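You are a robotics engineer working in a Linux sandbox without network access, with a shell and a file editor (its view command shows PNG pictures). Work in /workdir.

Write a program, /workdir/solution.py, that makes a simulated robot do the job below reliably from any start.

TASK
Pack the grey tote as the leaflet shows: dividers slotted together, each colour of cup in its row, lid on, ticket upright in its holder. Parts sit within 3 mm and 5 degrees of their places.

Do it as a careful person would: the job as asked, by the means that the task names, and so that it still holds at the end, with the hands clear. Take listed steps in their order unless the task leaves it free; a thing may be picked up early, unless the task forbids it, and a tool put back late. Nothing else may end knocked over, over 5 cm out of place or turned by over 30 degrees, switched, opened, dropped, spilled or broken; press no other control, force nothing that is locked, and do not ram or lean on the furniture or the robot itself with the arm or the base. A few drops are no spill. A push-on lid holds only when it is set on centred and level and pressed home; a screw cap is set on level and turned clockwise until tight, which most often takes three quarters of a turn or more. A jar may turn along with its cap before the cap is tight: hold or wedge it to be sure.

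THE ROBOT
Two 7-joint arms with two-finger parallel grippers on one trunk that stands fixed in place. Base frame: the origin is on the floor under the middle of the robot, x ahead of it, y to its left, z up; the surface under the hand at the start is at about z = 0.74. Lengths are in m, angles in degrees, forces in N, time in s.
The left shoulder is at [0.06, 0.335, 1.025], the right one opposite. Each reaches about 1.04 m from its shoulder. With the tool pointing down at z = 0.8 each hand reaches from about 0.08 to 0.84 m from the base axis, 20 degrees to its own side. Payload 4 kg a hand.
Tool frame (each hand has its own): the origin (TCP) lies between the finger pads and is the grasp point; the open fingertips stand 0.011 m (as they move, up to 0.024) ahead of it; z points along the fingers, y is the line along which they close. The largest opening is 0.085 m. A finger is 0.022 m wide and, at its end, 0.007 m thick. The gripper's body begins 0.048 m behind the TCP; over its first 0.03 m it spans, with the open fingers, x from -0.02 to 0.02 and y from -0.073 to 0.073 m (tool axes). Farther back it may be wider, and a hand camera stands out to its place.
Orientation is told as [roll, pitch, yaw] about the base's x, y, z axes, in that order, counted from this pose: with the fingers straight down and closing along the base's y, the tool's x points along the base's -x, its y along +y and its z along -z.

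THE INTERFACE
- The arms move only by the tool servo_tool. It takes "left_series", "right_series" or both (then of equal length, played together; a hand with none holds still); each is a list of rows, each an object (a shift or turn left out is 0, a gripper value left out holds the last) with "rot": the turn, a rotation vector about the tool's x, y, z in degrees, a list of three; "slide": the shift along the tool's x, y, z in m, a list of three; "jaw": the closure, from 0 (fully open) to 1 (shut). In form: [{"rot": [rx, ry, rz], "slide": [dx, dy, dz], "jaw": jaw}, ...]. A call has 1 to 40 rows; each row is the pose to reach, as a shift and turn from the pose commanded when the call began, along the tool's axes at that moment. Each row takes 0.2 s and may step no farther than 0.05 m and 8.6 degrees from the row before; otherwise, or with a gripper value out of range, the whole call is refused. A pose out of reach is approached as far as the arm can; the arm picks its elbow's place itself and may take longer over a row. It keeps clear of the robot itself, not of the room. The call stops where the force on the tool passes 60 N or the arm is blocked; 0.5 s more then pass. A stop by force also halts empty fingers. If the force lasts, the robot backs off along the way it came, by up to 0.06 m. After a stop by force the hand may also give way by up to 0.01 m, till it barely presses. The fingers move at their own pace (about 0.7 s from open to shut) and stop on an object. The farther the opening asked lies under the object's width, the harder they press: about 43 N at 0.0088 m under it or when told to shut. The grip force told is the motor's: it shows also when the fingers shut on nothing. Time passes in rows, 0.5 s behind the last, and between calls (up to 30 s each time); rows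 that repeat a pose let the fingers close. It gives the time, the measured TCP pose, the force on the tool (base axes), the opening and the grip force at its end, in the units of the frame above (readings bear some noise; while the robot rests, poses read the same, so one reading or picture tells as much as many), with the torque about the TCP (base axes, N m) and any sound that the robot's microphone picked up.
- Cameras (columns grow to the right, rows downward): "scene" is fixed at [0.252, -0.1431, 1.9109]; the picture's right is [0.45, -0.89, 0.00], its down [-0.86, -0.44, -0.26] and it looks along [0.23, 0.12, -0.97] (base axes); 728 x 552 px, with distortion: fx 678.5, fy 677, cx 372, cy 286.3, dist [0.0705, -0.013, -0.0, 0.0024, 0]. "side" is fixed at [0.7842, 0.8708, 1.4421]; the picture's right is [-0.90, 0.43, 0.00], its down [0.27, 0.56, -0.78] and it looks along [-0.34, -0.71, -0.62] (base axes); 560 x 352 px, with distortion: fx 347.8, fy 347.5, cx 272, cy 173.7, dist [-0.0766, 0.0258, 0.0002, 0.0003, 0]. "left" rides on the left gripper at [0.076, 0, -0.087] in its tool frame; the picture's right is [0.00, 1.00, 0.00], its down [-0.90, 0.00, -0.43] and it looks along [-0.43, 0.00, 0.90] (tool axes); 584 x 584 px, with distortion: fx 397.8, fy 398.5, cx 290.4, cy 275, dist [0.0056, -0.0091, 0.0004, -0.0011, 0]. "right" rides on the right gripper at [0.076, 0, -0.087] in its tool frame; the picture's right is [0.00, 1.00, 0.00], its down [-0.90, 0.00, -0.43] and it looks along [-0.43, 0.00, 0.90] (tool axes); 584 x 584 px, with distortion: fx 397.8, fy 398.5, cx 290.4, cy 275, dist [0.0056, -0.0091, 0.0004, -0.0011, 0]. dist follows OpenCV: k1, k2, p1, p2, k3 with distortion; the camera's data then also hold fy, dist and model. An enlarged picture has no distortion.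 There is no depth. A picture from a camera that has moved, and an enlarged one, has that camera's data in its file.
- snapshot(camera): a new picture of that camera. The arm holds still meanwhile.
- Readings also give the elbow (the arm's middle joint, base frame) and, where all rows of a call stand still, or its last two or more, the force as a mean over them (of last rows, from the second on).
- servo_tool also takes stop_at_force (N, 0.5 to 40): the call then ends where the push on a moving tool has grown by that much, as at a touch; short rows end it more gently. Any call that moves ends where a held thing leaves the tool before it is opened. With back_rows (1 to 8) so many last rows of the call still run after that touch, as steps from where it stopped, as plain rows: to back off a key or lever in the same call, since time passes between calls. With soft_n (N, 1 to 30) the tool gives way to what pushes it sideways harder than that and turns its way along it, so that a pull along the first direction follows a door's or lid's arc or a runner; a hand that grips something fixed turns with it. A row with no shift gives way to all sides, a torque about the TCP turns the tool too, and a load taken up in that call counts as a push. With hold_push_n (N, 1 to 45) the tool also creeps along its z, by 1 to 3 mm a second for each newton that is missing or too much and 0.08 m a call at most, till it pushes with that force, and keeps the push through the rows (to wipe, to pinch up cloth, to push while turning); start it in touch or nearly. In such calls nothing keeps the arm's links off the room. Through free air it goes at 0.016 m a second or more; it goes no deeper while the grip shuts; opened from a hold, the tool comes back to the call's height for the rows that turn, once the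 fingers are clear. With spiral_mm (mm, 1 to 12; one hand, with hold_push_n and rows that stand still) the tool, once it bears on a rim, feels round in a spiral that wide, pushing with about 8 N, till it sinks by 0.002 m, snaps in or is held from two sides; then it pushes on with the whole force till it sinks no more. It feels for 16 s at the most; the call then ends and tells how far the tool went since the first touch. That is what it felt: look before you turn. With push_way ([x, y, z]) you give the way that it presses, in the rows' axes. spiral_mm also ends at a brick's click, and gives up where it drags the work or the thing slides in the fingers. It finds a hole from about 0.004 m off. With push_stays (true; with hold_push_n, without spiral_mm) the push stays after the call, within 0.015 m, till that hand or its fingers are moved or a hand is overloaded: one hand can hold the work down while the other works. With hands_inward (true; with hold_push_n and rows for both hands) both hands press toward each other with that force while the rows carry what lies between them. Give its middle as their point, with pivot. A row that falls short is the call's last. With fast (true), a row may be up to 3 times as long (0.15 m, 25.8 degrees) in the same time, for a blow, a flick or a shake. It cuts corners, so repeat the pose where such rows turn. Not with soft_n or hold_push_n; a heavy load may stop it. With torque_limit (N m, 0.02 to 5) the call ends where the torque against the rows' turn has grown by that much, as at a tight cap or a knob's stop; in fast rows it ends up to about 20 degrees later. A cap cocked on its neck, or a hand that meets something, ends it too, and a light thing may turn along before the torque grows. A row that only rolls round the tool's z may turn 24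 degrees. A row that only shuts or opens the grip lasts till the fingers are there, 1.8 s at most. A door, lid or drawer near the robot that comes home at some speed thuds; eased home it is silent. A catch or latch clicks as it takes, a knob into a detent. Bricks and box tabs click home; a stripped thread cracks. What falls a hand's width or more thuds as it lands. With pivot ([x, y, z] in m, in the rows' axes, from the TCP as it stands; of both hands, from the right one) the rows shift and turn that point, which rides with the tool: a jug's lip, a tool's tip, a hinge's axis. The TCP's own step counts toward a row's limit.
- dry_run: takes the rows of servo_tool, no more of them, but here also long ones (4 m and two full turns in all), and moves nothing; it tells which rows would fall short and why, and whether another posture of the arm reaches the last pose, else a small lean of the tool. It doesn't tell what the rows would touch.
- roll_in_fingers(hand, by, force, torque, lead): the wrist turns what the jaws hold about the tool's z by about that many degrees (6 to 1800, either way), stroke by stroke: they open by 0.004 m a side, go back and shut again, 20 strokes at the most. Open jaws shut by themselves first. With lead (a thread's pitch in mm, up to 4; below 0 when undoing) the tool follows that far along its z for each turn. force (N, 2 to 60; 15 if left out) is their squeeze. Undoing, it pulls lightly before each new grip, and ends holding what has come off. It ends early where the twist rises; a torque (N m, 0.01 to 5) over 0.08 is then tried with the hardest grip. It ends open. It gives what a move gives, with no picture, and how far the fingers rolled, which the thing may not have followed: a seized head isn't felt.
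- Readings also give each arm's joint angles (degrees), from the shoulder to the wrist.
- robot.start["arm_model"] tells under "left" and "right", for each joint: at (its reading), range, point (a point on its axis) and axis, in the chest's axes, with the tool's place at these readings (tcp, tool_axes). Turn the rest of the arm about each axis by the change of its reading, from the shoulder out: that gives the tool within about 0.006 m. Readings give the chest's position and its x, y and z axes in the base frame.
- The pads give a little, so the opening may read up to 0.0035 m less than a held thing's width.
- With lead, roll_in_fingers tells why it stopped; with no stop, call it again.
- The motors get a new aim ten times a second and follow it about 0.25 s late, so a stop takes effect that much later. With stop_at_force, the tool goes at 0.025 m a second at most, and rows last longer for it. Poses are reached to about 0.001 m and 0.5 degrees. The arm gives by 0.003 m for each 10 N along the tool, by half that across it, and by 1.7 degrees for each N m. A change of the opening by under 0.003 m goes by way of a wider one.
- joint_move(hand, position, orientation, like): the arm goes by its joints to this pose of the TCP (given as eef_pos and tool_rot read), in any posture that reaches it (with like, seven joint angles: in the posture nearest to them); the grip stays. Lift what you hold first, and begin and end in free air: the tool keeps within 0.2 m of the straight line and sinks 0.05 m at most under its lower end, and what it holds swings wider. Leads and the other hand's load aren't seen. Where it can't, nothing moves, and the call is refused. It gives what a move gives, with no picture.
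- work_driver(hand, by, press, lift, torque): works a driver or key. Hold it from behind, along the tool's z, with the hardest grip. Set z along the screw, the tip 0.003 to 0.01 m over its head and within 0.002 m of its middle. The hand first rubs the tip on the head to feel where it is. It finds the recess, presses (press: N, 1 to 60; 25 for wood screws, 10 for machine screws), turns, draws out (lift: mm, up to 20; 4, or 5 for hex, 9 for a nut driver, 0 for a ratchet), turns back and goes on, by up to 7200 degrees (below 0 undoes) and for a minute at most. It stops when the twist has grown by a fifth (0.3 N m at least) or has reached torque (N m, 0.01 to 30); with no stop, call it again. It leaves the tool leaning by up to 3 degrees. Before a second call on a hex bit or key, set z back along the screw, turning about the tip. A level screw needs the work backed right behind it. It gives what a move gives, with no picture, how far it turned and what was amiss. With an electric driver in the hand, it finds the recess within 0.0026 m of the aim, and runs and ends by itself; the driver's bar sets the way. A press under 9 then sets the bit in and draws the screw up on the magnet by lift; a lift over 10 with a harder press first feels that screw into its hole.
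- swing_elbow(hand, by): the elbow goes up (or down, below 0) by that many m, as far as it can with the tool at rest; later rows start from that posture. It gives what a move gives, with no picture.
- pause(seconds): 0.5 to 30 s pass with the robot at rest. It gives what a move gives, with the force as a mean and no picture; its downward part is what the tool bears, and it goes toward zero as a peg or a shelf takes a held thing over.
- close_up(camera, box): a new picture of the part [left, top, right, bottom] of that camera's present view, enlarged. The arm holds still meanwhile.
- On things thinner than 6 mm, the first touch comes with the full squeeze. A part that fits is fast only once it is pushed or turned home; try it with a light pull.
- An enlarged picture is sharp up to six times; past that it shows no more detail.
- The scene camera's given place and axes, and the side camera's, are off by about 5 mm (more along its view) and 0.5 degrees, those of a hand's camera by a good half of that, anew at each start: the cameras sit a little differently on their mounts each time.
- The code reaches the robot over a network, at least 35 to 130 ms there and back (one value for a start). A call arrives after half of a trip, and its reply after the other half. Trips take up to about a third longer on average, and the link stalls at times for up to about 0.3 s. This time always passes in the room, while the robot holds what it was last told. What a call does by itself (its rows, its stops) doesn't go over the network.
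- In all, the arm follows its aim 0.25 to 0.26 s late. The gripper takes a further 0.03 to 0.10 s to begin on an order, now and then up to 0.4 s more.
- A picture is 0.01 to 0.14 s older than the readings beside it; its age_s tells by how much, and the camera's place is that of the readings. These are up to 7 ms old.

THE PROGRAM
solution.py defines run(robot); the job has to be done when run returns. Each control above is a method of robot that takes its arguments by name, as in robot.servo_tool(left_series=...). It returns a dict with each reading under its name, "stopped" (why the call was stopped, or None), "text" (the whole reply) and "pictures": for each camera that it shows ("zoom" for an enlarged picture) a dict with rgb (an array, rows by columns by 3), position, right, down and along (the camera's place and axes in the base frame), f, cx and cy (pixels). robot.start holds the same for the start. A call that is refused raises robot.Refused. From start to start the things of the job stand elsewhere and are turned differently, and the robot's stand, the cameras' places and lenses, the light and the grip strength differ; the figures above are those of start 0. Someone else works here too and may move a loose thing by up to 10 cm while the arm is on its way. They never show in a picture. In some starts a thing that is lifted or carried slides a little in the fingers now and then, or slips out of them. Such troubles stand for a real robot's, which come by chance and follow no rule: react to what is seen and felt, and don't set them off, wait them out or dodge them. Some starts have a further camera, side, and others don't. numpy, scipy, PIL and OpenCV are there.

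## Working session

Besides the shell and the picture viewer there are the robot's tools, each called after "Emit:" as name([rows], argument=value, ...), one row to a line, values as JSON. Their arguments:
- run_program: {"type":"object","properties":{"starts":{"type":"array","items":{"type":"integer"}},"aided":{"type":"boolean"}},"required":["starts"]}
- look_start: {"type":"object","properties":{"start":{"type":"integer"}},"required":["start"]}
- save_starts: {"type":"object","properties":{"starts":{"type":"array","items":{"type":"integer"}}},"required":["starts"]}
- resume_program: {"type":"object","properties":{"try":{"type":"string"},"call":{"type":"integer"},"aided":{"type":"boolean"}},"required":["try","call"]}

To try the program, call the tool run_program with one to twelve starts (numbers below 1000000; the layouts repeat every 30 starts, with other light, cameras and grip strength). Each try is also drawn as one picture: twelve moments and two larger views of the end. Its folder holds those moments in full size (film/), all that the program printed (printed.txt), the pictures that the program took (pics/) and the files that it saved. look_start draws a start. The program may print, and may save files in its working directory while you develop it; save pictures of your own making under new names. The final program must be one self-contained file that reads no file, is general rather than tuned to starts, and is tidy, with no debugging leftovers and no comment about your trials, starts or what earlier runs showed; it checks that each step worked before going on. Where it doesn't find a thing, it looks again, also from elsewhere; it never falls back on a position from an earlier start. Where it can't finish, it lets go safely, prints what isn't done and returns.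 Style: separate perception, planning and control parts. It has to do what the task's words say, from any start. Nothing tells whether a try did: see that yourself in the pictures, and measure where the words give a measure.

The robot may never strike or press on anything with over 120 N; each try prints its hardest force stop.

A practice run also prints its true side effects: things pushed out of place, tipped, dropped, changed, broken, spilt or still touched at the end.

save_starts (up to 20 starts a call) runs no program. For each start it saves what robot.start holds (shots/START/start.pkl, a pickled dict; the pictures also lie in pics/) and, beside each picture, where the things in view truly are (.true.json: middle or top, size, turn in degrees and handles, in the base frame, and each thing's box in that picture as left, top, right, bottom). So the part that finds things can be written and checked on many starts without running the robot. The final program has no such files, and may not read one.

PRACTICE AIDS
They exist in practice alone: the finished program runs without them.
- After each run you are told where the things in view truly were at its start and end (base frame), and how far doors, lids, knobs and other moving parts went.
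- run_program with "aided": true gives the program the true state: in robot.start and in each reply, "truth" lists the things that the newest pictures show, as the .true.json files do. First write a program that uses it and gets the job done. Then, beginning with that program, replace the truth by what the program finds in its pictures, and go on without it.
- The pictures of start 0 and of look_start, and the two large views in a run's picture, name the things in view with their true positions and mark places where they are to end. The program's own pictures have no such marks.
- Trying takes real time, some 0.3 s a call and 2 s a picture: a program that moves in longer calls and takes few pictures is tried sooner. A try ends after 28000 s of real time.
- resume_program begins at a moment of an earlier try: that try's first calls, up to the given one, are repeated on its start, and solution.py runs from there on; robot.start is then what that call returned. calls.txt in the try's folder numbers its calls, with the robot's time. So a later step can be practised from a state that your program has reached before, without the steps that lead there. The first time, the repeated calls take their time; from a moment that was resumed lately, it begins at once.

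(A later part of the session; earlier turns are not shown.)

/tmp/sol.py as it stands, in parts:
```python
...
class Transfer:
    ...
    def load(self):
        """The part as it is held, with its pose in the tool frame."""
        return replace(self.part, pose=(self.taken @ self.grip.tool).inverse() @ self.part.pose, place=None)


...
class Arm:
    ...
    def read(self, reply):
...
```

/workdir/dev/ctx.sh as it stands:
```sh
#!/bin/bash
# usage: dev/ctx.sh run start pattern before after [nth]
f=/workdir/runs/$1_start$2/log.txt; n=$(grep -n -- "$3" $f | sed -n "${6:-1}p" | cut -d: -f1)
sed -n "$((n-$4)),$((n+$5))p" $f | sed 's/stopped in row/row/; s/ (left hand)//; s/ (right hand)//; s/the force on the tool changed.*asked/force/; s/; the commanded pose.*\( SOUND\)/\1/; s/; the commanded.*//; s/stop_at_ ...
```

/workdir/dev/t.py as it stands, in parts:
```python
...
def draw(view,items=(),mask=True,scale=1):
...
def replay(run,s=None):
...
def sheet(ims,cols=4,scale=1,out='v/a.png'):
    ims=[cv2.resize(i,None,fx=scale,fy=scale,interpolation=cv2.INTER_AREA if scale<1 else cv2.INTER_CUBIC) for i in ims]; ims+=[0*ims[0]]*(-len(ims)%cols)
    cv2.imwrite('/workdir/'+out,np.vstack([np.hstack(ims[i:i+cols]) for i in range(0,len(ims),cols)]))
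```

```bash
cd /workdir; cat dev/t.py; grep -n "look" runs/023_start140/log.txt | sed -n 40,60p; W=150 dev/ctx.sh 023 140 "INJECT straight" 18 14
```

```text
"""helpers for offline tests of the src parts"""
import sys, glob, json, os, re, time
sys.path.insert(0,'/workdir/dev')
import numpy as np, cv2
from util import loadpic, truth, mont
src=''.join(open(f).read() for f in sorted(glob.glob('/workdir/src/*.py')))
open('/tmp/sol.py','w').write(src); sys.path.insert(0,'/tmp')
import importlib, sol
from sol import *
np.set_printoptions(precision=2,suppress=True,linewidth=160)
def mkview(png,mount=None,opening=0.085):
    v=View(loadpic(png),mount or Mount(),opening); v.name=png; return v
def draw(view,items=(),mask=True,scale=1):
    im=np.clip(view.rgb[:,:,::-1]*1.2,0,255).astype(np.uint8).copy()
    if mask: im[view.free<.5,2]=np.minimum(im[view.free<.5,2].astype(int)+50,255)
    im=cv2.resize(im,None,fx=scale,fy=scale,interpolation=cv2.INTER_CUBIC)
    for it in items:
        pose,model=it[:2]; col=it[2] if len(it)>2 else (0,0,255)
        for u,v in (place_edges(view,pose,model)[1]+.5)*scale-.5:
            if 0<=u<im.shape[1]-1 and 0<=v<im.shape[0]-1: im[int(round(v)),int(round(u))]=col
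    return im
def survey(s,run='010'):
    d=f'/workdir/runs/{run}_start{s}/pics'; ml,mr=Mount(),Mount()
    return [mkview(f,ml) for f in sorted(glob.glob(d+'/*_left.png'))[1:3]]+[mkview(f,mr) for f in sorted(glob.glob(d+'/*_right.png'))[1:5]]
def true_tote(s):
    t=[t for t in truth(s%30) if 'tote' in t['name']][0]
    return Pose.flat(*t['centre'][:2],0.74,t['yaw']*DEG)@Pose((0,.0035,0))
def show(p): return f"{np.round(p.p*1000,1)} yaw {p.yaw/DEG:.2f} tilt {p.tilt/DEG:.2f}"
import pickle
def runviews(run,s):
    d=f'/workdir/runs/{run}_start{s}'; data=pickle.load(open(d+'/data.pkl','rb')); fs=[f for f in sorted(glob.glob(d+'/pics/*.png')) if '/000_' not in f]
    ms={'left':Mount(),'right':Mount()}; out=[]
    for f,e in zip(fs,data):
        v=mkview(f,ms[e['side']],e['opening']); v.tag=e['tag']; v.side=e['side']; v.tool=Pose(e['p'],e['R']); v.exact=Pose(e['pos'],e['axes']); v.opening=e['opening']; out.append(v)
    return out,ms
def mstep(m): return np.round(Pose().step_to(m.error)*[1e3,1e3,1e3,57.3,57.3,57.3],2)
def P(t): return t and Pose(*t)
def replay(run,s=None):
    d=glob.glob(f'/workdir/runs/{run}_start{s if s is not None else "*"}')[0]; data=pickle.load(open(d+'/data.pkl','rb')); fs=[f for f in sorted(glob.glob(d+'/pics/*.png'),key=lambda f:int(os.path.basename(f).split('_')[0])) if '/000_' not in f]
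    class L:
        def __len__(s): return len(data)
        def __getitem__(s,i):
            if isinstance(i,slice): return [s[k] for k in range(len(data))[i]]
            e=data[i]; m=Mount(); m.error=Pose(*e['mount']); m.known=e['known']
            if not m.known:
                k=[q for q in data if q['side']==e['side'] and q['known']]
                if k: m.error=Pose(*k[0]['mount'])
            v=View(loadpic(fs[i]),m,e['opening'],e['sunk']); v.name=fs[i]; v.tag=e['tag']; v.side=e['side']; v.tool=Pose(e['p'],e['R']); v.opening=e['opening']; sc=e['scene']
            v.scene=Scene(P(sc['tote']),P(sc['leaflet']),[Part(k,P(p),c) for k,p,c in sc['loose']],[Part(k,P(p),c,P(q)) for k,p,c,q in sc['packed']],border=sc['border'])
            v.load=e['load'] and Part(e['load'][0],Pose(*e['load'][1:])); return v
    return L()
def sheet(ims,cols=4,scale=1,out='v/a.png'):
    ims=[cv2.resize(i,None,fx=scale,fy=scale,interpolation=cv2.INTER_AREA if scale<1 else cv2.INTER_CUBIC) for i in ims]; ims+=[0*ims[0]]*(-len(ims)%cols)
    cv2.imwrite('/workdir/'+out,np.vstack([np.hstack(ims[i:i+cols]) for i in range(0,len(ims),cols)]))
205:[150]    look 38 l _take2/take/close_views/views_across
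207:[152]    look 39 l _take2/take/close_views/views_across
210:[154]    look 40 l pack/fill/_take2/take
221:[161]    look 41 l pack/fill/hand_over
237:[174]    look 42 r pack/fill/slot_divider/bring
250:[184]    look 43 r pack/sits/inspect
258:[188]    look 44 l fill/_take2/take/close_views
261:[190]    look 45 l pack/fill/_take2/take
279:[203]    look 46 l write_off/search/seek_plate/views_across
281:[205]    look 47 l write_off/search/seek_plate/views_across
283:[207]    look 48 l write_off/search/seek_plate/views_across
293:[214]    look 49 l rake/search/seek_plate/views_across
295:[216]    look 50 l rake/search/seek_plate/views_across
297:[218]    look 51 l rake/search/seek_plate/views_across
309:[227]    look 52 l rake/search/seek_plate/views_across
311:[229]    look 53 l rake/search/seek_plate/views_across
313:[231]    look 54 l rake/search/seek_plate/views_across
323:[238]    look 55 l rake/search/seek_plate/views_across
325:[240]    look 56 l rake/search/seek_plate/views_across
327:[242]    look 57 l rake/search/seek_plate/views_across
339:[251]    look 58 l rake/search/seek_plate/views_across
[185] s r 16  [ 368.1 -357.1  975.2] w11.9 el4 F [ 0.3  0.5 -0.5]  
[186] s r 1  [ 360.2 -378.3  978. ] w11.9 el3 F [ 0.1 -0.9 -0.9]  
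[187] s l 7  [430.7 403.  964.4] w46.7 el0 F [-0.9  0.3  0.5]  
[188]    look 44 l fill/_take2/take/close_views
[188] MEASURE short divider [483.4 412.5 748.4] yaw 88.9 tilt 0.0 shift [ 0.2 -0.5  0.4]
[189] s l 14  [484.4 412.1 854.5] w11.6 el7 F [-0.3  0.   0.3]  
[190]    look 45 l pack/fill/_take2/take
[190] MEASURE short divider [483.  412.9 748.4] yaw 88.7 tilt 0.0 shift [-0.4  0.4 -0. ]
[191] s l 4  [482.9 412.8 814.9] w11.6 el7 F [ 0.6 -0.3 -1.1]  
[192] s l 1  [484.1 413.4 815. ] w11.6 el7 F [-0.5  0.   0.3]  
[193] s l 1  [484.1 413.3 815. ] w11.6 el7 F [-0.4 -0.7 -0.1]  
[194] s l 1  [482.9 412.4 814.9] w11.6 el7 F [ 0.7  0.  -0.2]  
[195] s l 2 {'saf': 6} [482.8 412.5 784.8] w11.6 el7 F [-0.4 -0.6 -0.1]  
[195] LOWER left -0.1
[196] s l 1  [482.9 412.6 785.2] w11.6 el7 F [-0.4 -0.2  0.4]  
[197] s l 1  [482.5 412.9 785.1] w3.3 el7 F [-1.9  0.8  0.8]  
[197] GRIP 3.3
[198] s l 7  [482.8 412.7 867.1] w3.0 el7 F [-0.6 -0.3  0.1]  
[198] INJECT straight
[199] s l 1  [482.8 412.7 867.1] w3.0 el7 F [-0.6  0.  -0.1]  
[200] s l 1  [482.8 412.7 867.1] w30.2 el7 F [-0.3  0.3 -0.2]  
[200] REGROUP injected
[201] s l 1  [482.8 412.7 867.1] w12.0 el7 F [0.8 0.5 0.5]  
[202] s l 14  [429.4 402.7 957.3] w12.0 el0 F [ 0.5  0.  -0.3]  
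[203]    look 46 l write_off/search/seek_plate/views_across
[204] s l 6  [380.6 434.5 936.4] w12.0 el1 F [-0.1  0.   0.2]  
[205]    look 47 l write_off/search/seek_plate/views_across
[206] s l 9  [514.9 401.7 961.7] w12.0 el4 F [-0.3  0.2  0.2]  
[207]    look 48 l write_off/search/seek_plate/views_across
[207] SEEK short divider [482.  404.8 826.8] yaw -91.7 tilt 174.4
[207] RAKE left [482.  406.5 826.8] yaw -91.7 tilt 0.0 [20.  -0.6  0. ]
[208] s l 13  [481.6 406.5 879.5] w0.0 el12 F [-0.3  0.   0.2]  
[209] s l 1  [482.2 406.6 872.7] w0.0 el12 F [-0.9  0.3 -0.1]  
```

```bash
cd /workdir; cat > /tmp/a.py <<'E'
exec(open('/workdir/dev/t.py').read())
ims=[]
r=replay('023',140)
for i in (46,47,48): ims.append(draw(r[i],mask=False))
for s in (147,122,123):
    r=replay('023',s); k=[i for i in range(len(r)) if 'views_across' in r[i].tag][:3] if 0 else None
    import pickle
    d=pickle.load(open(f'/workdir/runs/023_start{s}/data.pkl','rb')); k=[i for i,e in enumerate(d) if 'views_across' in e['tag']][:3]
    ims+= [draw(r[i],mask=False) for i in k]
sheet([i[:400] for i in ims],3,0.9)
E
python3 /tmp/a.py
```

```text
(no output)
```

View /workdir/v/a.png

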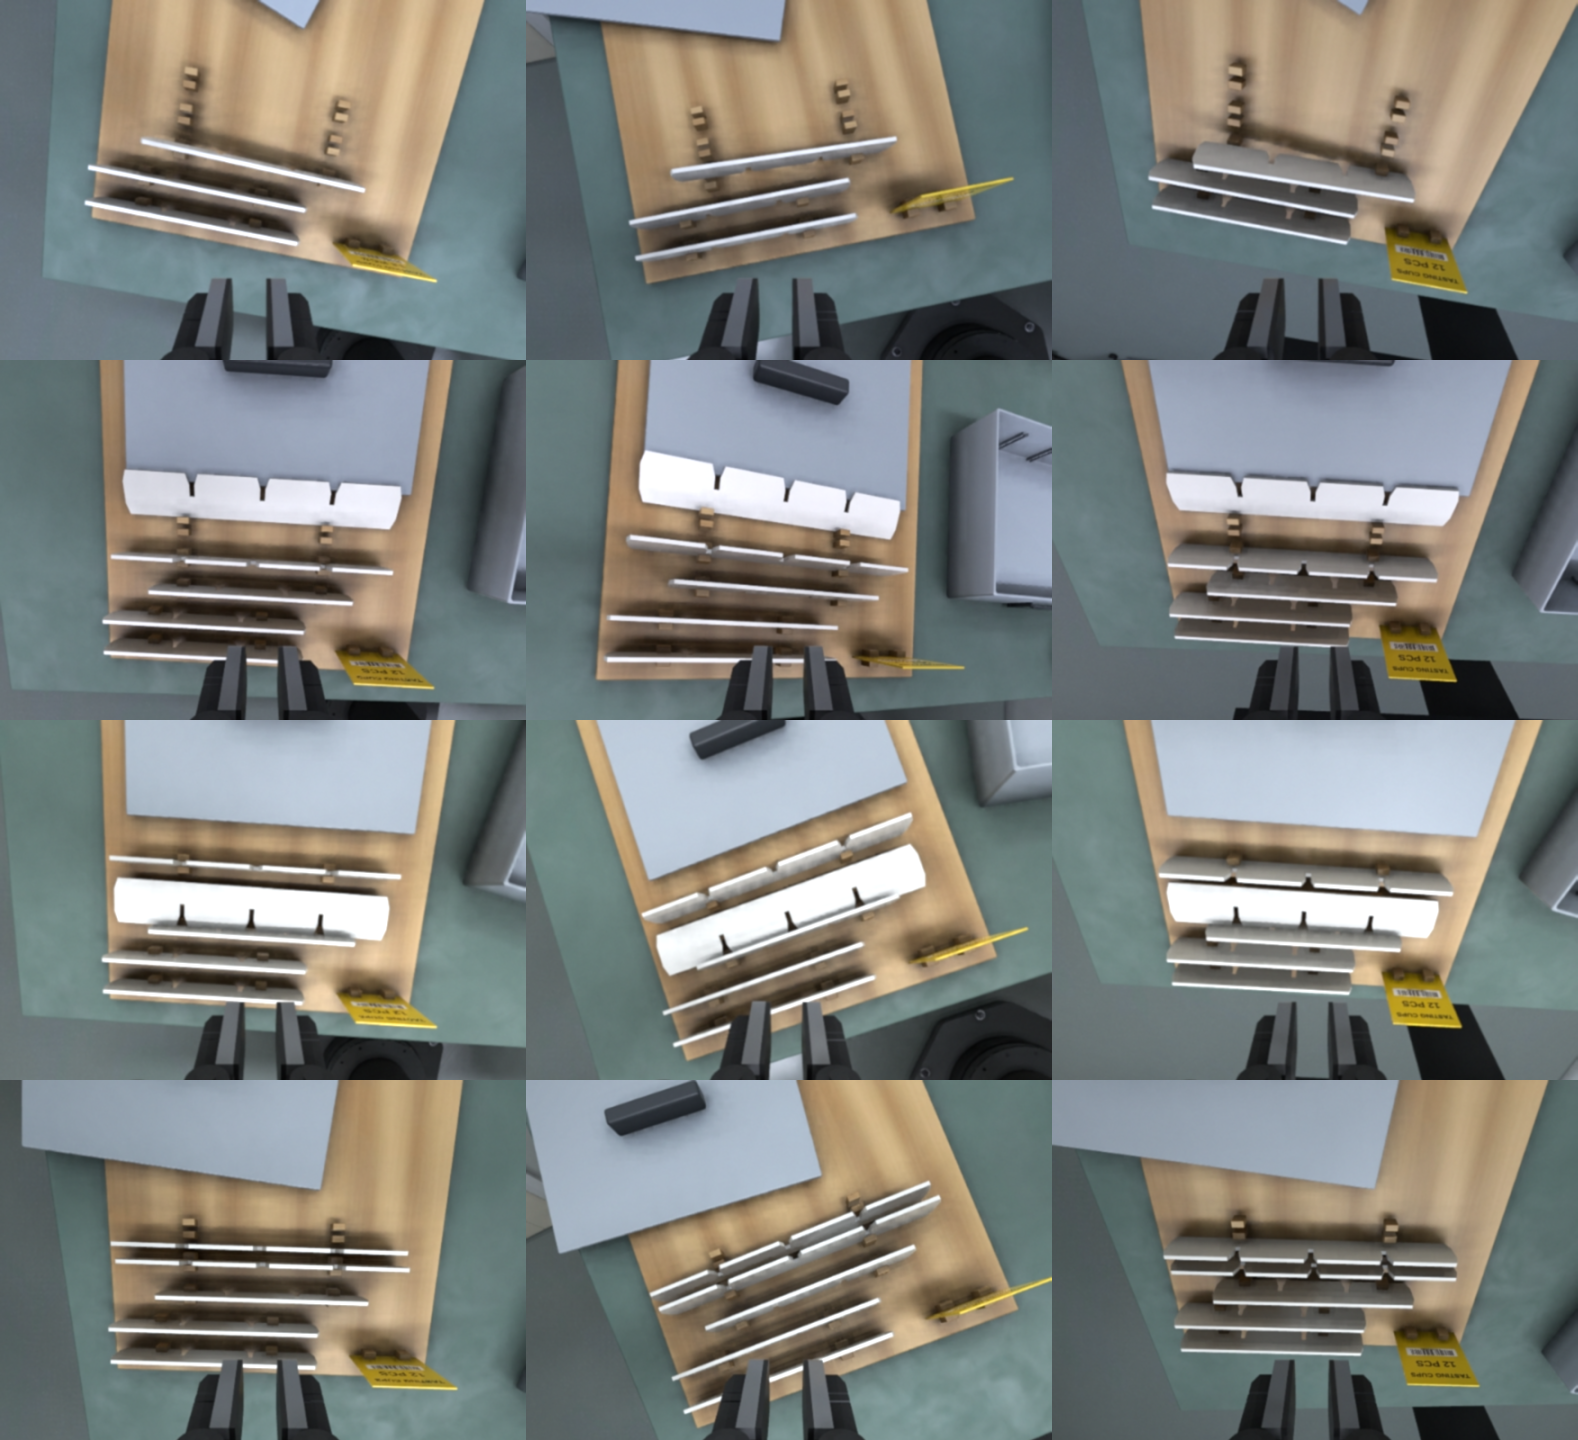

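```bash
cd /workdir; cat > /tmp/a.py <<'E'
exec(open('/workdir/dev/t.py').read())
import pickle
ims=[]
for s,a,b in ((126,371,388),(125,422,436)):
    r=replay('023',s)
    d=pickle.load(open(f'/workdir/runs/023_start{s}/data.pkl','rb')); k=[i for i,e in enumerate(d) if 'views_across' in e['tag'] and a<=e['call']<=b][:6]; print(s,k)
    ims+= [draw(r[i],mask=False) for i in k]; ims+=[0*ims[0]]*(-len(ims)%3)
sheet([i[:400] for i in ims],3,0.8)
E
python3 /tmp/a.py; W=150 dev/ctx.sh 023 125 "REGROUP the fingers met something on their way to the ticket" 12 1 1;  W=150 dev/ctx.sh 023 125 "REGROUP the fingers met something on their way to the ticket" 8 1 3; grep -n "def find_stray_plate" src/c_find.py
```

```text
126 [86, 87, 88, 89, 90, 91]
125 [93, 94, 95, 96, 97, 98]
[456] s l 6  [410.1 265.2 932.2] w13.9 el4 F [-0.1  0.   0.2]  
[457]    look 106 l _take2/take/close_views/views_across
[458] s l 9  [516.5 176.  958.4] w13.9 el4 F [ 0.1  1.  -0.7]  
[459]    look 107 l _take2/take/close_views/views_across
[459] MEASURE ticket [522.  183.6 753.1] yaw -117.7 tilt 87.0 shift [-0.4  0.  -2.5]
[460] s l 4  [486.5 202.6 847.9] w66.6 el5 F [0.  0.1 0.2]  
[461]    look 108 l pack/fill/_take2/take
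[461] MEASURE ticket [522.  183.6 753. ] yaw -117.7 tilt 86.9 shift [ 0. -0. -0.]
[462] s l 5  [487.2 200.4 792.3] w66.6 el5 F [1.4 0.6 0.3]  
[463] s l 2 {'saf': 6} [486.5 201.7 780.7] w66.6 el5 F [-1.3 -0.5  0.8] STOP row 2: the force on the tool changed by as much as w 
[463] LOWER left 16.3
[463] SETBACK take the fingers met something on their way to the ticket
[463] REGROUP the fingers met something on their way to the ticket
[464] s l 6  [485.7 201.1 846.1] w66.6 el5 F [-0.1  0.   0. ]  
[492] MEASURE ticket [522.4 183.  752. ] yaw -118.3 tilt 85.4 shift [-0.  0.  0.]
[493] s l 5  [484.2 201.1 787.9] w66.6 el2 F [-0.5 -0.6  0.2]  
[494] s l 1  [484.7 200.6 789.1] w66.6 el2 F [ 0.7  0.3 -0.5]  
[495] s l 1  [485.7 201.3 789.2] w66.6 el2 F [ 0.  -1.2  0.5]  
[496] s l 1  [486.  200.9 790. ] w66.6 el2 F [ 0.1 -0.6 -0.4]  
[497] s l 2 {'saf': 6} [484.8 202.1 780.4] w66.6 el2 F [-0.3 -1.2  0.1] STOP row 2: the force on the tool changed by as much as w 
[497] LOWER left 17.6
[497] SETBACK take the fingers met something on their way to the ticket
[497] REGROUP the fingers met something on their way to the ticket
[498] s l 6  [484.4 203.2 847.1] w66.6 el2 F [-1.  -0.6  0.4]  
271:def find_stray_plate(views, kind, spot, others, known):
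```

View /workdir/v/a.png

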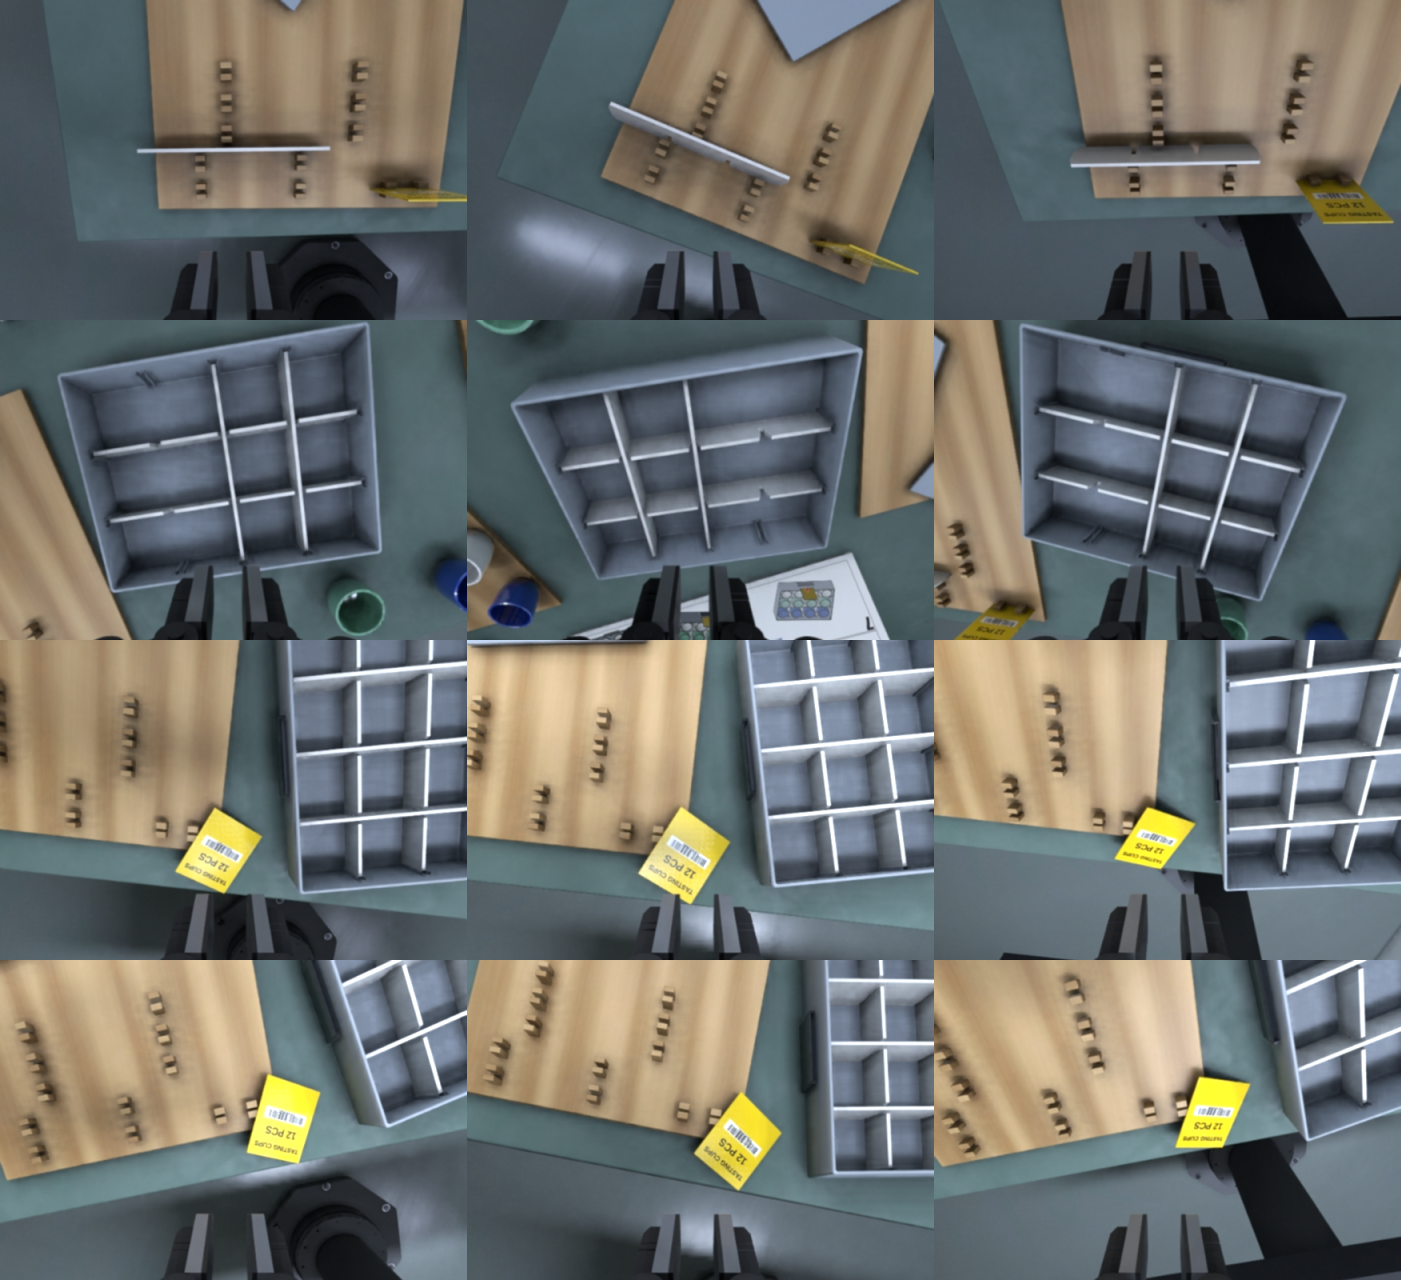

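```bash
cd /workdir; sed -n '/^# -* *stray\|^# -* fallen/,$p' src/c_find.py; cat dev/t_stray.py
```

```text
import sys; sys.path.insert(0,'/workdir/dev')
from t import *
ims=[]; sol.DEBUG=len(sys.argv)>1
for s in (140,141,147):
    R=replay('019',s); D=pickle.load(open(f'/workdir/runs/019_start{s}/drops.pkl','rb')); found=[]
    for k,d in enumerate(D):
        vs=[R[d['first']+j] for j in range(3)]; sc=vs[0].scene; t=time.time()
        others=[p for p in sc.loose+found if p.kind in DIVIDERS]
        known=[p.solids[0] for p in others]+[sc.tote(w[w[:,2]>0]) for w in TOTE_WALLS]
        p=find_stray_plate(vs,d['kind'],np.array(d['centre']),others,known)
        print(s,d['kind'],d['where'],np.round(np.array(d['centre'])*1000),d.get('tilt'),'->',p and (np.round(p.middle*1000,1),round(p.pose.tilt/DEG)),f'{time.time()-t:.0f}s')
        if p: found.append(p)
        v=vs[1]; c=v.project(np.array([d['centre']]))[0]; im=draw(v,[(p.pose,plate_edges(p.kind))] if p else [],False)
        if p:
            for u in v.project(p.pose(MARKS[p.kind][0])): cv2.circle(im,(int(u[0]+.5),int(u[1]+.5)),1,(0,255,0),-1)
        ims.append(cv2.getRectSubPix(im,(380,170),(float(int(c[0]))+.5,float(int(c[1]))+.5)))
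sheet(ims,4,1)
```

```bash
cd /workdir; sed -n 95,345p src/c_find.py
```

```text
    """Brightness of the place of a lid's handle against the lid around it."""
    handle = median_colour(views, lid(patch(HANDLE * 0.6, LID[2] + HANDLE[2])))
    around = median_colour(views, lid(np.concatenate([patch((0.12, 0.02), LID[2], (0, y)) for y in (-0.05, 0.05)])))
    return handle.mean() / around.mean()


def find_tote(views, ground, lid=None, yaws=HALF_CIRCLE):
    """The open tote's pose; which way round it stands is left open."""
    best, spread = (0.6, None), slack(10, 10, 3, 0.05, 0.05, 3)
    for guess in ground.seek_outline(views, TABLE + TOTE[2], BOX_OUTLINE, yaws, 0.12, 0.05, 6):
        if lid is None or norm((guess.p - lid.pose.p)[:2]) > 0.15:
            fits = [fit_edges([view], tote_edges, guess, spread, 10) for view in views]
            support = sum(fit.support * fit.shown for fit in fits) / (sum(fit.shown for fit in fits) + 25)
            if support > best[0]:
                best = support, max(fits, key=lambda fit: fit.support * fit.shown).pose
    return best[1] and Pose.flat(*best[1].p[:2], TABLE, best[1].yaw)


def holder_darkness(views, tote):
    """How dark the place of the ticket holder is against what lies beside it; None if unseen."""
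    ratios = []
    for view in views:
        if tote.local(view.camera.p)[1] < HOLDER_LOW[1] - 0.03:
            middle, beside = (
                median_colour([view], tote([(x, y * MM, HOLDER_HIGH[2]) for x in xs for y in (-92, -93, -94)])).mean()
                for xs in (np.linspace(-0.025, 0.025, 8), (-0.06, -0.05, -0.042, 0.042, 0.05, 0.06)))
            ratios.append(middle / beside)
    return np.nanmedian(ratios) if np.isfinite(ratios).any() else None


def find_lid(views):
    guesses = Ground(cell=3 * MM).seek_outline(views, TABLE + BOARD + LID[2], BOX_OUTLINE, HALF_CIRCLE, 0.15, 0.05, 6)
    fits = [fit_edges(views, lid_edges, guess.shifted(Z * BOARD), slack(10, 10, 4, 2, 2, 3), 10) for guess in guesses]
    fits = [fit for fit in fits if fit.good(0.4, 60) and handle_contrast(views, fit.pose) < 0.6]
    return Part("lid", max(fits, key=lambda fit: fit.support).pose) if fits else None


def find_leaflet(views):
    """The middle of the leaflet's foot, x pointing the way that it leans."""
    white = np.percentile([view.rgb.min(-1) for view in views], 98)

    def paperiness(rgb):
        return np.clip((rgb.min(-1) / white - 0.55) / 0.25, 0, 1)

    half = LEAFLET[1] / 2
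    paper = patch((0.02, 2 * half - 0.01), 0, (0.018, 0), 12)
    front = patch((0.02, 2 * half), 0, (-0.018, 0), 12)
    ends = np.concatenate([patch((0.02, 0.02), 0, (0.005, side * (half + 0.025))) for side in (-1, 1)])
    weights = np.repeat([1 / len(paper), -0.8 / len(front), -0.2 / len(ends)], [len(paper), len(front), len(ends)])
    ground = Ground(cell=4 * MM)
    matched = ground.match(ground.field(views, TABLE + 5 * MM, paperiness), np.concatenate([paper, front, ends]),
                           weights, np.arange(-40, 41, 2) * DEG)
    face = np.array([(up, y, up) for up in np.linspace(0.05, 0.5, 8) for y in np.linspace(-0.48, 0.48, 20)]) * LEAFLET
    return next((foot for foot in ground.peaks(*matched, 0.45, 0.1, 3)
                 if seen_share(views, foot(face)[None], paperiness)[0] > 0.5), None)


# ---------------------------------------------------- dividers and ticket


def find_standing_dividers(views, ground):
    """The dividers that stand on the board: light lines of the right length at their height."""
    ridges = ground.field(views, TABLE + BOARD + LONG[2], pale_ridges).astype(np.float32)
    count, labels = cv2.connectedComponents((ridges > 0.55).astype(np.uint8))
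    along, tries = np.arange(-0.24, 0.24, MM), []
    for label in np.flatnonzero(np.bincount(labels.ravel(), minlength=count) > 20)[1:]:
        way, middle = cv2.fitLine(ground.places[labels == label], cv2.DIST_HUBER, 0, MM, 0.001).reshape(2, 2)
        for yaw in heading(way) + np.arange(-2, 2.1, 0.5) * DEG:
            places = middle + along[:, None] * level(yaw)[:2]
            profile = View.sample(ridges, ((places - ground.origin) / ground.cell)[:, ::-1]) - 0.4
            for kind, size in DIVIDERS.items():
                sums = np.convolve(profile, np.ones(round((size[0] - 2 * CHAMFER) / MM)), "same")
                tries.append((sums.max(), kind, Pose.flat(*places[sums.argmax()], TABLE + BOARD, yaw)))
    tried, found = [], []
    for score, kind, guess in sorted(tries, key=lambda item: -item[0]):
        if score > 35 and all((np.abs(other.local(guess.p))[:2] > (0.2, 0.015)).any() for other in tried):
            tried.append(guess)
            fit = fit_edges(views, strip_edges(DIVIDERS[kind]), guess, slack(4, 3, 1, 0.1, 0.3, 2), 4)
            if fit.good(0.45, 60) and seen_share(views, fit.pose(patch((0.15, 0.04), 0))[None], woodiness)[0] > 0.3:
                found.append(Part(kind, fit.pose))
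    return found


def find_standing_ticket(views, ground):
    middle = TABLE + BOARD + TICKET[2] / 2
    yellow = cv2.GaussianBlur(ground.field(views, middle, yellowness), (0, 0), 3)
    face = np.array([(x, 0, z) for x in np.linspace(-26, 26, 6) for z in np.linspace(16, 66, 6)]) * MM
    around = np.array([(x, 0, z) for x, z in [(s * 36, z) for s in (-1, 1) for z in (20, 35, 50, 65)]
                       + [(x, 77) for x in (-25, -10, 10, 25)]]) * MM
    shifts, fits = level_shifts(0.024, 0.002), []
    for spot in ground.peaks(yellow, 0 * yellow, 0.08, 0.06, 3):
        best = 0.15, None
        for yaw in HALF_CIRCLE[::2]:
            pose = Pose.flat(*spot.p[:2], TABLE + BOARD, yaw)
            score = (seen_share(views, pose(face) + shifts[:, None], yellowness)
                     - seen_share(views, pose(around) + shifts[:, None], yellowness))
            if score.max() > best[0]:
                best = score.max(), pose.shifted(shifts[score.argmax()])
        if best[1]:
            fits.append((best[0], fit_ticket(views, ticket_edges, best[1], slack(5, 5, 1, 2, 0.3, 5))))
    return Part("ticket", max(fits, key=lambda item: item[0] * item[1].support)[1].pose) if fits else None


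def fit_ticket(views, model, guess, spread):
    """Fits the ticket to its yellow patch first, as its print and the wood have edges of their own."""
    patches = [view.silhouette(yellowness, guess(SOLIDS["ticket"][0])) for view in views]
    rough = fit_edges(patches, model, guess, spread, 20)
    return replace(rough, pose=fit_edges(views, model, rough.pose, slack(0.5, 0.5, 0.5, 0.5, 0.2, 0.5), 2).pose)


def upright_grid(xs, zs):
    return np.array([(x, 0, z) for x in xs for z in zs]) * MM


# Points of a plate's notches or label, and plain points to compare them with.
MARKS = {"long divider": (upright_grid((-58, 0, 58), range(23, 35, 2)), upright_grid((-46, -12, 12, 46), range(23, 35, 2))),
         "short divider": (upright_grid((-29, 29), range(2, 14, 2)), upright_grid((-41, -17, 17, 41), range(2, 14, 2))),
         "ticket": (upright_grid(range(-20, 21, 2), (25, 28, 31)), upright_grid((-24, -5, 0, 5, 24), (8, 12, 16)))}


def mark_contrast(views, kind, pose):
    """How clearly the marks that tell a plate's top from its bottom are seen at this pose."""
    facing = [view for view in views if abs(unit(pose.local(view.camera.p))[1]) > 0.3]
    contrasts = [np.abs(np.log(np.divide(*(median_colour([view], pose(points)) + 10 for points in MARKS[kind])))).max()
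                 for view in facing]
    return np.nanmax(contrasts + [0.0])


def pale_bands(rgb):
    return cv2.morphologyEx(np.ascontiguousarray(rgb.min(-1)), cv2.MORPH_TOPHAT, np.ones((25, 25))) / 255


def divider_guesses(views, kind, region, known):
    """Likely poses: each pale band in the first view is tried at all heights and slants in the others."""
    size, top, soft = PLATES[kind], views[0], [view.blurred(2.0) for view in views]
    pale, guesses = region.field([top.without(*known)], TABLE + 0.03, pale_bands), []
    for width in (2 * MM, 14 * MM, 30 * MM):
        band = [patch((size[0], breadth), 0, (0, aside), 24) for breadth, aside in
                ((width, 0), (0, width / 2 + 6 * MM), (0, -width / 2 - 6 * MM))]
        matched = region.match(pale, np.concatenate(band), np.repeat([1, -0.5, -0.5], 24 ** 2) / 24 ** 2, HALF_CIRCLE)
        for hint in region.peaks(*matched, 0.04, 0.02, 3):
            hint, tries = hint.shifted(Z * 0.03), []
            ray = (top.camera.p - hint.p) / (top.camera.p - hint.p)[2]
            shifts = np.array([ray * up + hint.R[:, 1] * aside for up in range(-28, 50, 4) for aside in (-5, 0, 5)]) * MM
            for roll, pitch in itertools.product(np.arange(-75, 91, 15) * DEG, signed(0, 4, 8, 13, 18)):
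                pose = hint @ Pose(R=turn(Y * pitch) @ turn(X * roll)) @ Pose(-Z * size[2] / 2)
                scores = scan(soft, plate_edges(kind), pose, shifts) - 0.1 * abs(pitch)
                scores[pose(SOLIDS[kind][0])[:, 2].min() + shifts[:, 2] < TABLE - 4 * MM] = 0
                tries.append((scores.max(), pose.shifted(shifts[scores.argmax()])))
            guesses += [pose for _, pose in sorted(tries, key=lambda item: -item[0])[:3]]
    return guesses


def fit_divider(views, kind, guess):
    model, shifts = plate_edges(kind), np.arange(-25, 26)[:, None] * MM
    pose = fit_edges(views, model, guess, slack(1, 4, 4, 8, 3, 2), 6).pose
    shifts = shifts * pose.R[:, 0]
    return fit_edges(views, model, pose.shifted(shifts[scan(views, model, pose, shifts).argmax()]), slack(2, 2, 2, 4, 1, 1), 4)


def fit_stray_ticket(views, region):
    spots = region.peaks(cv2.GaussianBlur(region.field(views, TABLE + 0.02, yellowness), (0, 0), 8),
                         np.zeros(region.shape), 0.05, 1, 1)
    fits = []
    for spot in spots:
        patches = [view.silhouette(yellowness, spot(corners((-0.04, -0.04, 0), (0.04, 0.04, 0.07)))) for view in views]
        for yaw, (roll, height) in itertools.product(HALF_CIRCLE[::12], ((90, 10), (60, 25), (120, 25), (0, 43))):
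            guess = Pose(spot.p + Z * height * MM, turn(Z * yaw) @ turn(X * roll * DEG)) @ Pose(-Z * TICKET[2] / 2)
            fits.append(fit_edges(patches, ticket_edges, guess, slack(20, 20, 20, 20, 20, 20), 40))
    return fits


def coincide(plate, other):
    return (np.abs((plate.middle - other.middle) @ other.pose.R) < (0.1, 0.005, 0.012)).all()


def find_stray_plate(views, kind, spot, others, known):
    """A plate in any pose near the spot that is none of the other plates; known solids are passed over."""
    region = Ground(spot, (0.22, 0.22))
    if kind == "ticket":
        fits = fit_stray_ticket(views, region)
    else:
        fits = [fit_divider(views, kind, guess) for guess in divider_guesses(views, kind, region, known)]
    for fit in sorted(fits, key=lambda fit: -fit.support):
        ways_up = [fit.pose, fit.pose @ Pose(Z * PLATES[kind][2], turn(Y * np.pi))]
        part = Part(kind, max(ways_up, key=lambda pose: mark_contrast(views, kind, pose)), stray=True)
        if fit.good(0.5, 120) and mark_contrast(views, kind, part.pose) > 0.2 \
                and not any(coincide(part, other) for other in others):
            return part
    return None


def seen_share(views, points, feature):
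    """Mean of a colour feature over each row of points, where they are shown."""
    total, count = 0, 1e-6
    for view in views:
        pixels = view.project(points)
        shown = view.shows(pixels)
        total, count = total + (feature(view.sample(view.rgb, pixels)) * shown).sum(1), count + shown.sum(1)
    return total / count


# -------------------------------------------------------------------- cups

SURE = 0.55
CUP_MIDDLE = Z * CUP_HEIGHT / 2
ON_ITS_SIDE = Pose((0, 0, 21.5 * MM), turn(Y * 87 * DEG)) @ Pose(-CUP_MIDDLE)
UPSIDE_DOWN = Pose(Z * CUP_HEIGHT, turn(Y * np.pi))
CUP_SIDE = np.concatenate([
    line((a[0] - CUP_HEIGHT / 2, side * a[1], 0), (b[0] - CUP_HEIGHT / 2, side * b[1], 0), trim=MM)
    for a, b in (((0, 0), CUP_PROFILE[0]), CUP_PROFILE[[1, 2]], CUP_PROFILE[[2, 3]], CUP_PROFILE[[3, 5]],
                 (CUP_PROFILE[5], (CUP_HEIGHT, 0))) for side in (-1, 1)])


def colour_name(rgb):
    red, green, blue = rgb / rgb.sum()
    if blue - max(red, green) > 0.1:
        return "blue"
    if green - (red + blue) / 2 > 0.038 and green > red:
        return "green"
    return "white" if max(red, green, blue) - min(red, green, blue) < 0.085 else None


def paired_colours(views, pixel_pairs):
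    """Colours at two sets of pixels in each view, where it shows both of a pair."""
    pairs = []
    for view in views:
        pixels = np.stack(pixel_pairs(view), 1)
        pairs.append(view.sample(view.rgb, pixels)[view.shows(pixels).all(1)])
    return np.moveaxis(np.concatenate(pairs), 1, 0)


def rim_evidence(views, pose):
    """Colour of a standing cup, and the share of its rim that is lighter than the hollow."""
    rings = [pose(circle(radius * MM, CUP_HEIGHT, 48)) for radius in (21.7, 17.5)]
    rim, hollow = paired_colours(views, lambda view: [view.project(points) for points in rings])
    if len(rim) < 20:
        return None, 0.0
    return colour_name(np.median(rim + hollow, 0)), np.mean(rim.max(1) > 1.1 * hollow.max(1))


def body_evidence(views, pose):
    """Colour of a cup seen from outside, and how well its body stands out as one patch."""
    def inside_and_outside(view):
        border, middle = view.project(pose(outline(view, pose, CUP_POINTS)[:, 0])), view.project(pose(CUP_MIDDLE))
        return [middle + (border - middle) * share for share in (0.72, 1.2)]

    inside, outside = (np.log(colours + 12) for colours in paired_colours(views, inside_and_outside))
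    if len(inside) < 25:
        return None, 0.0
    name = colour_name(np.exp(np.median(inside, 0)) - 12)
```

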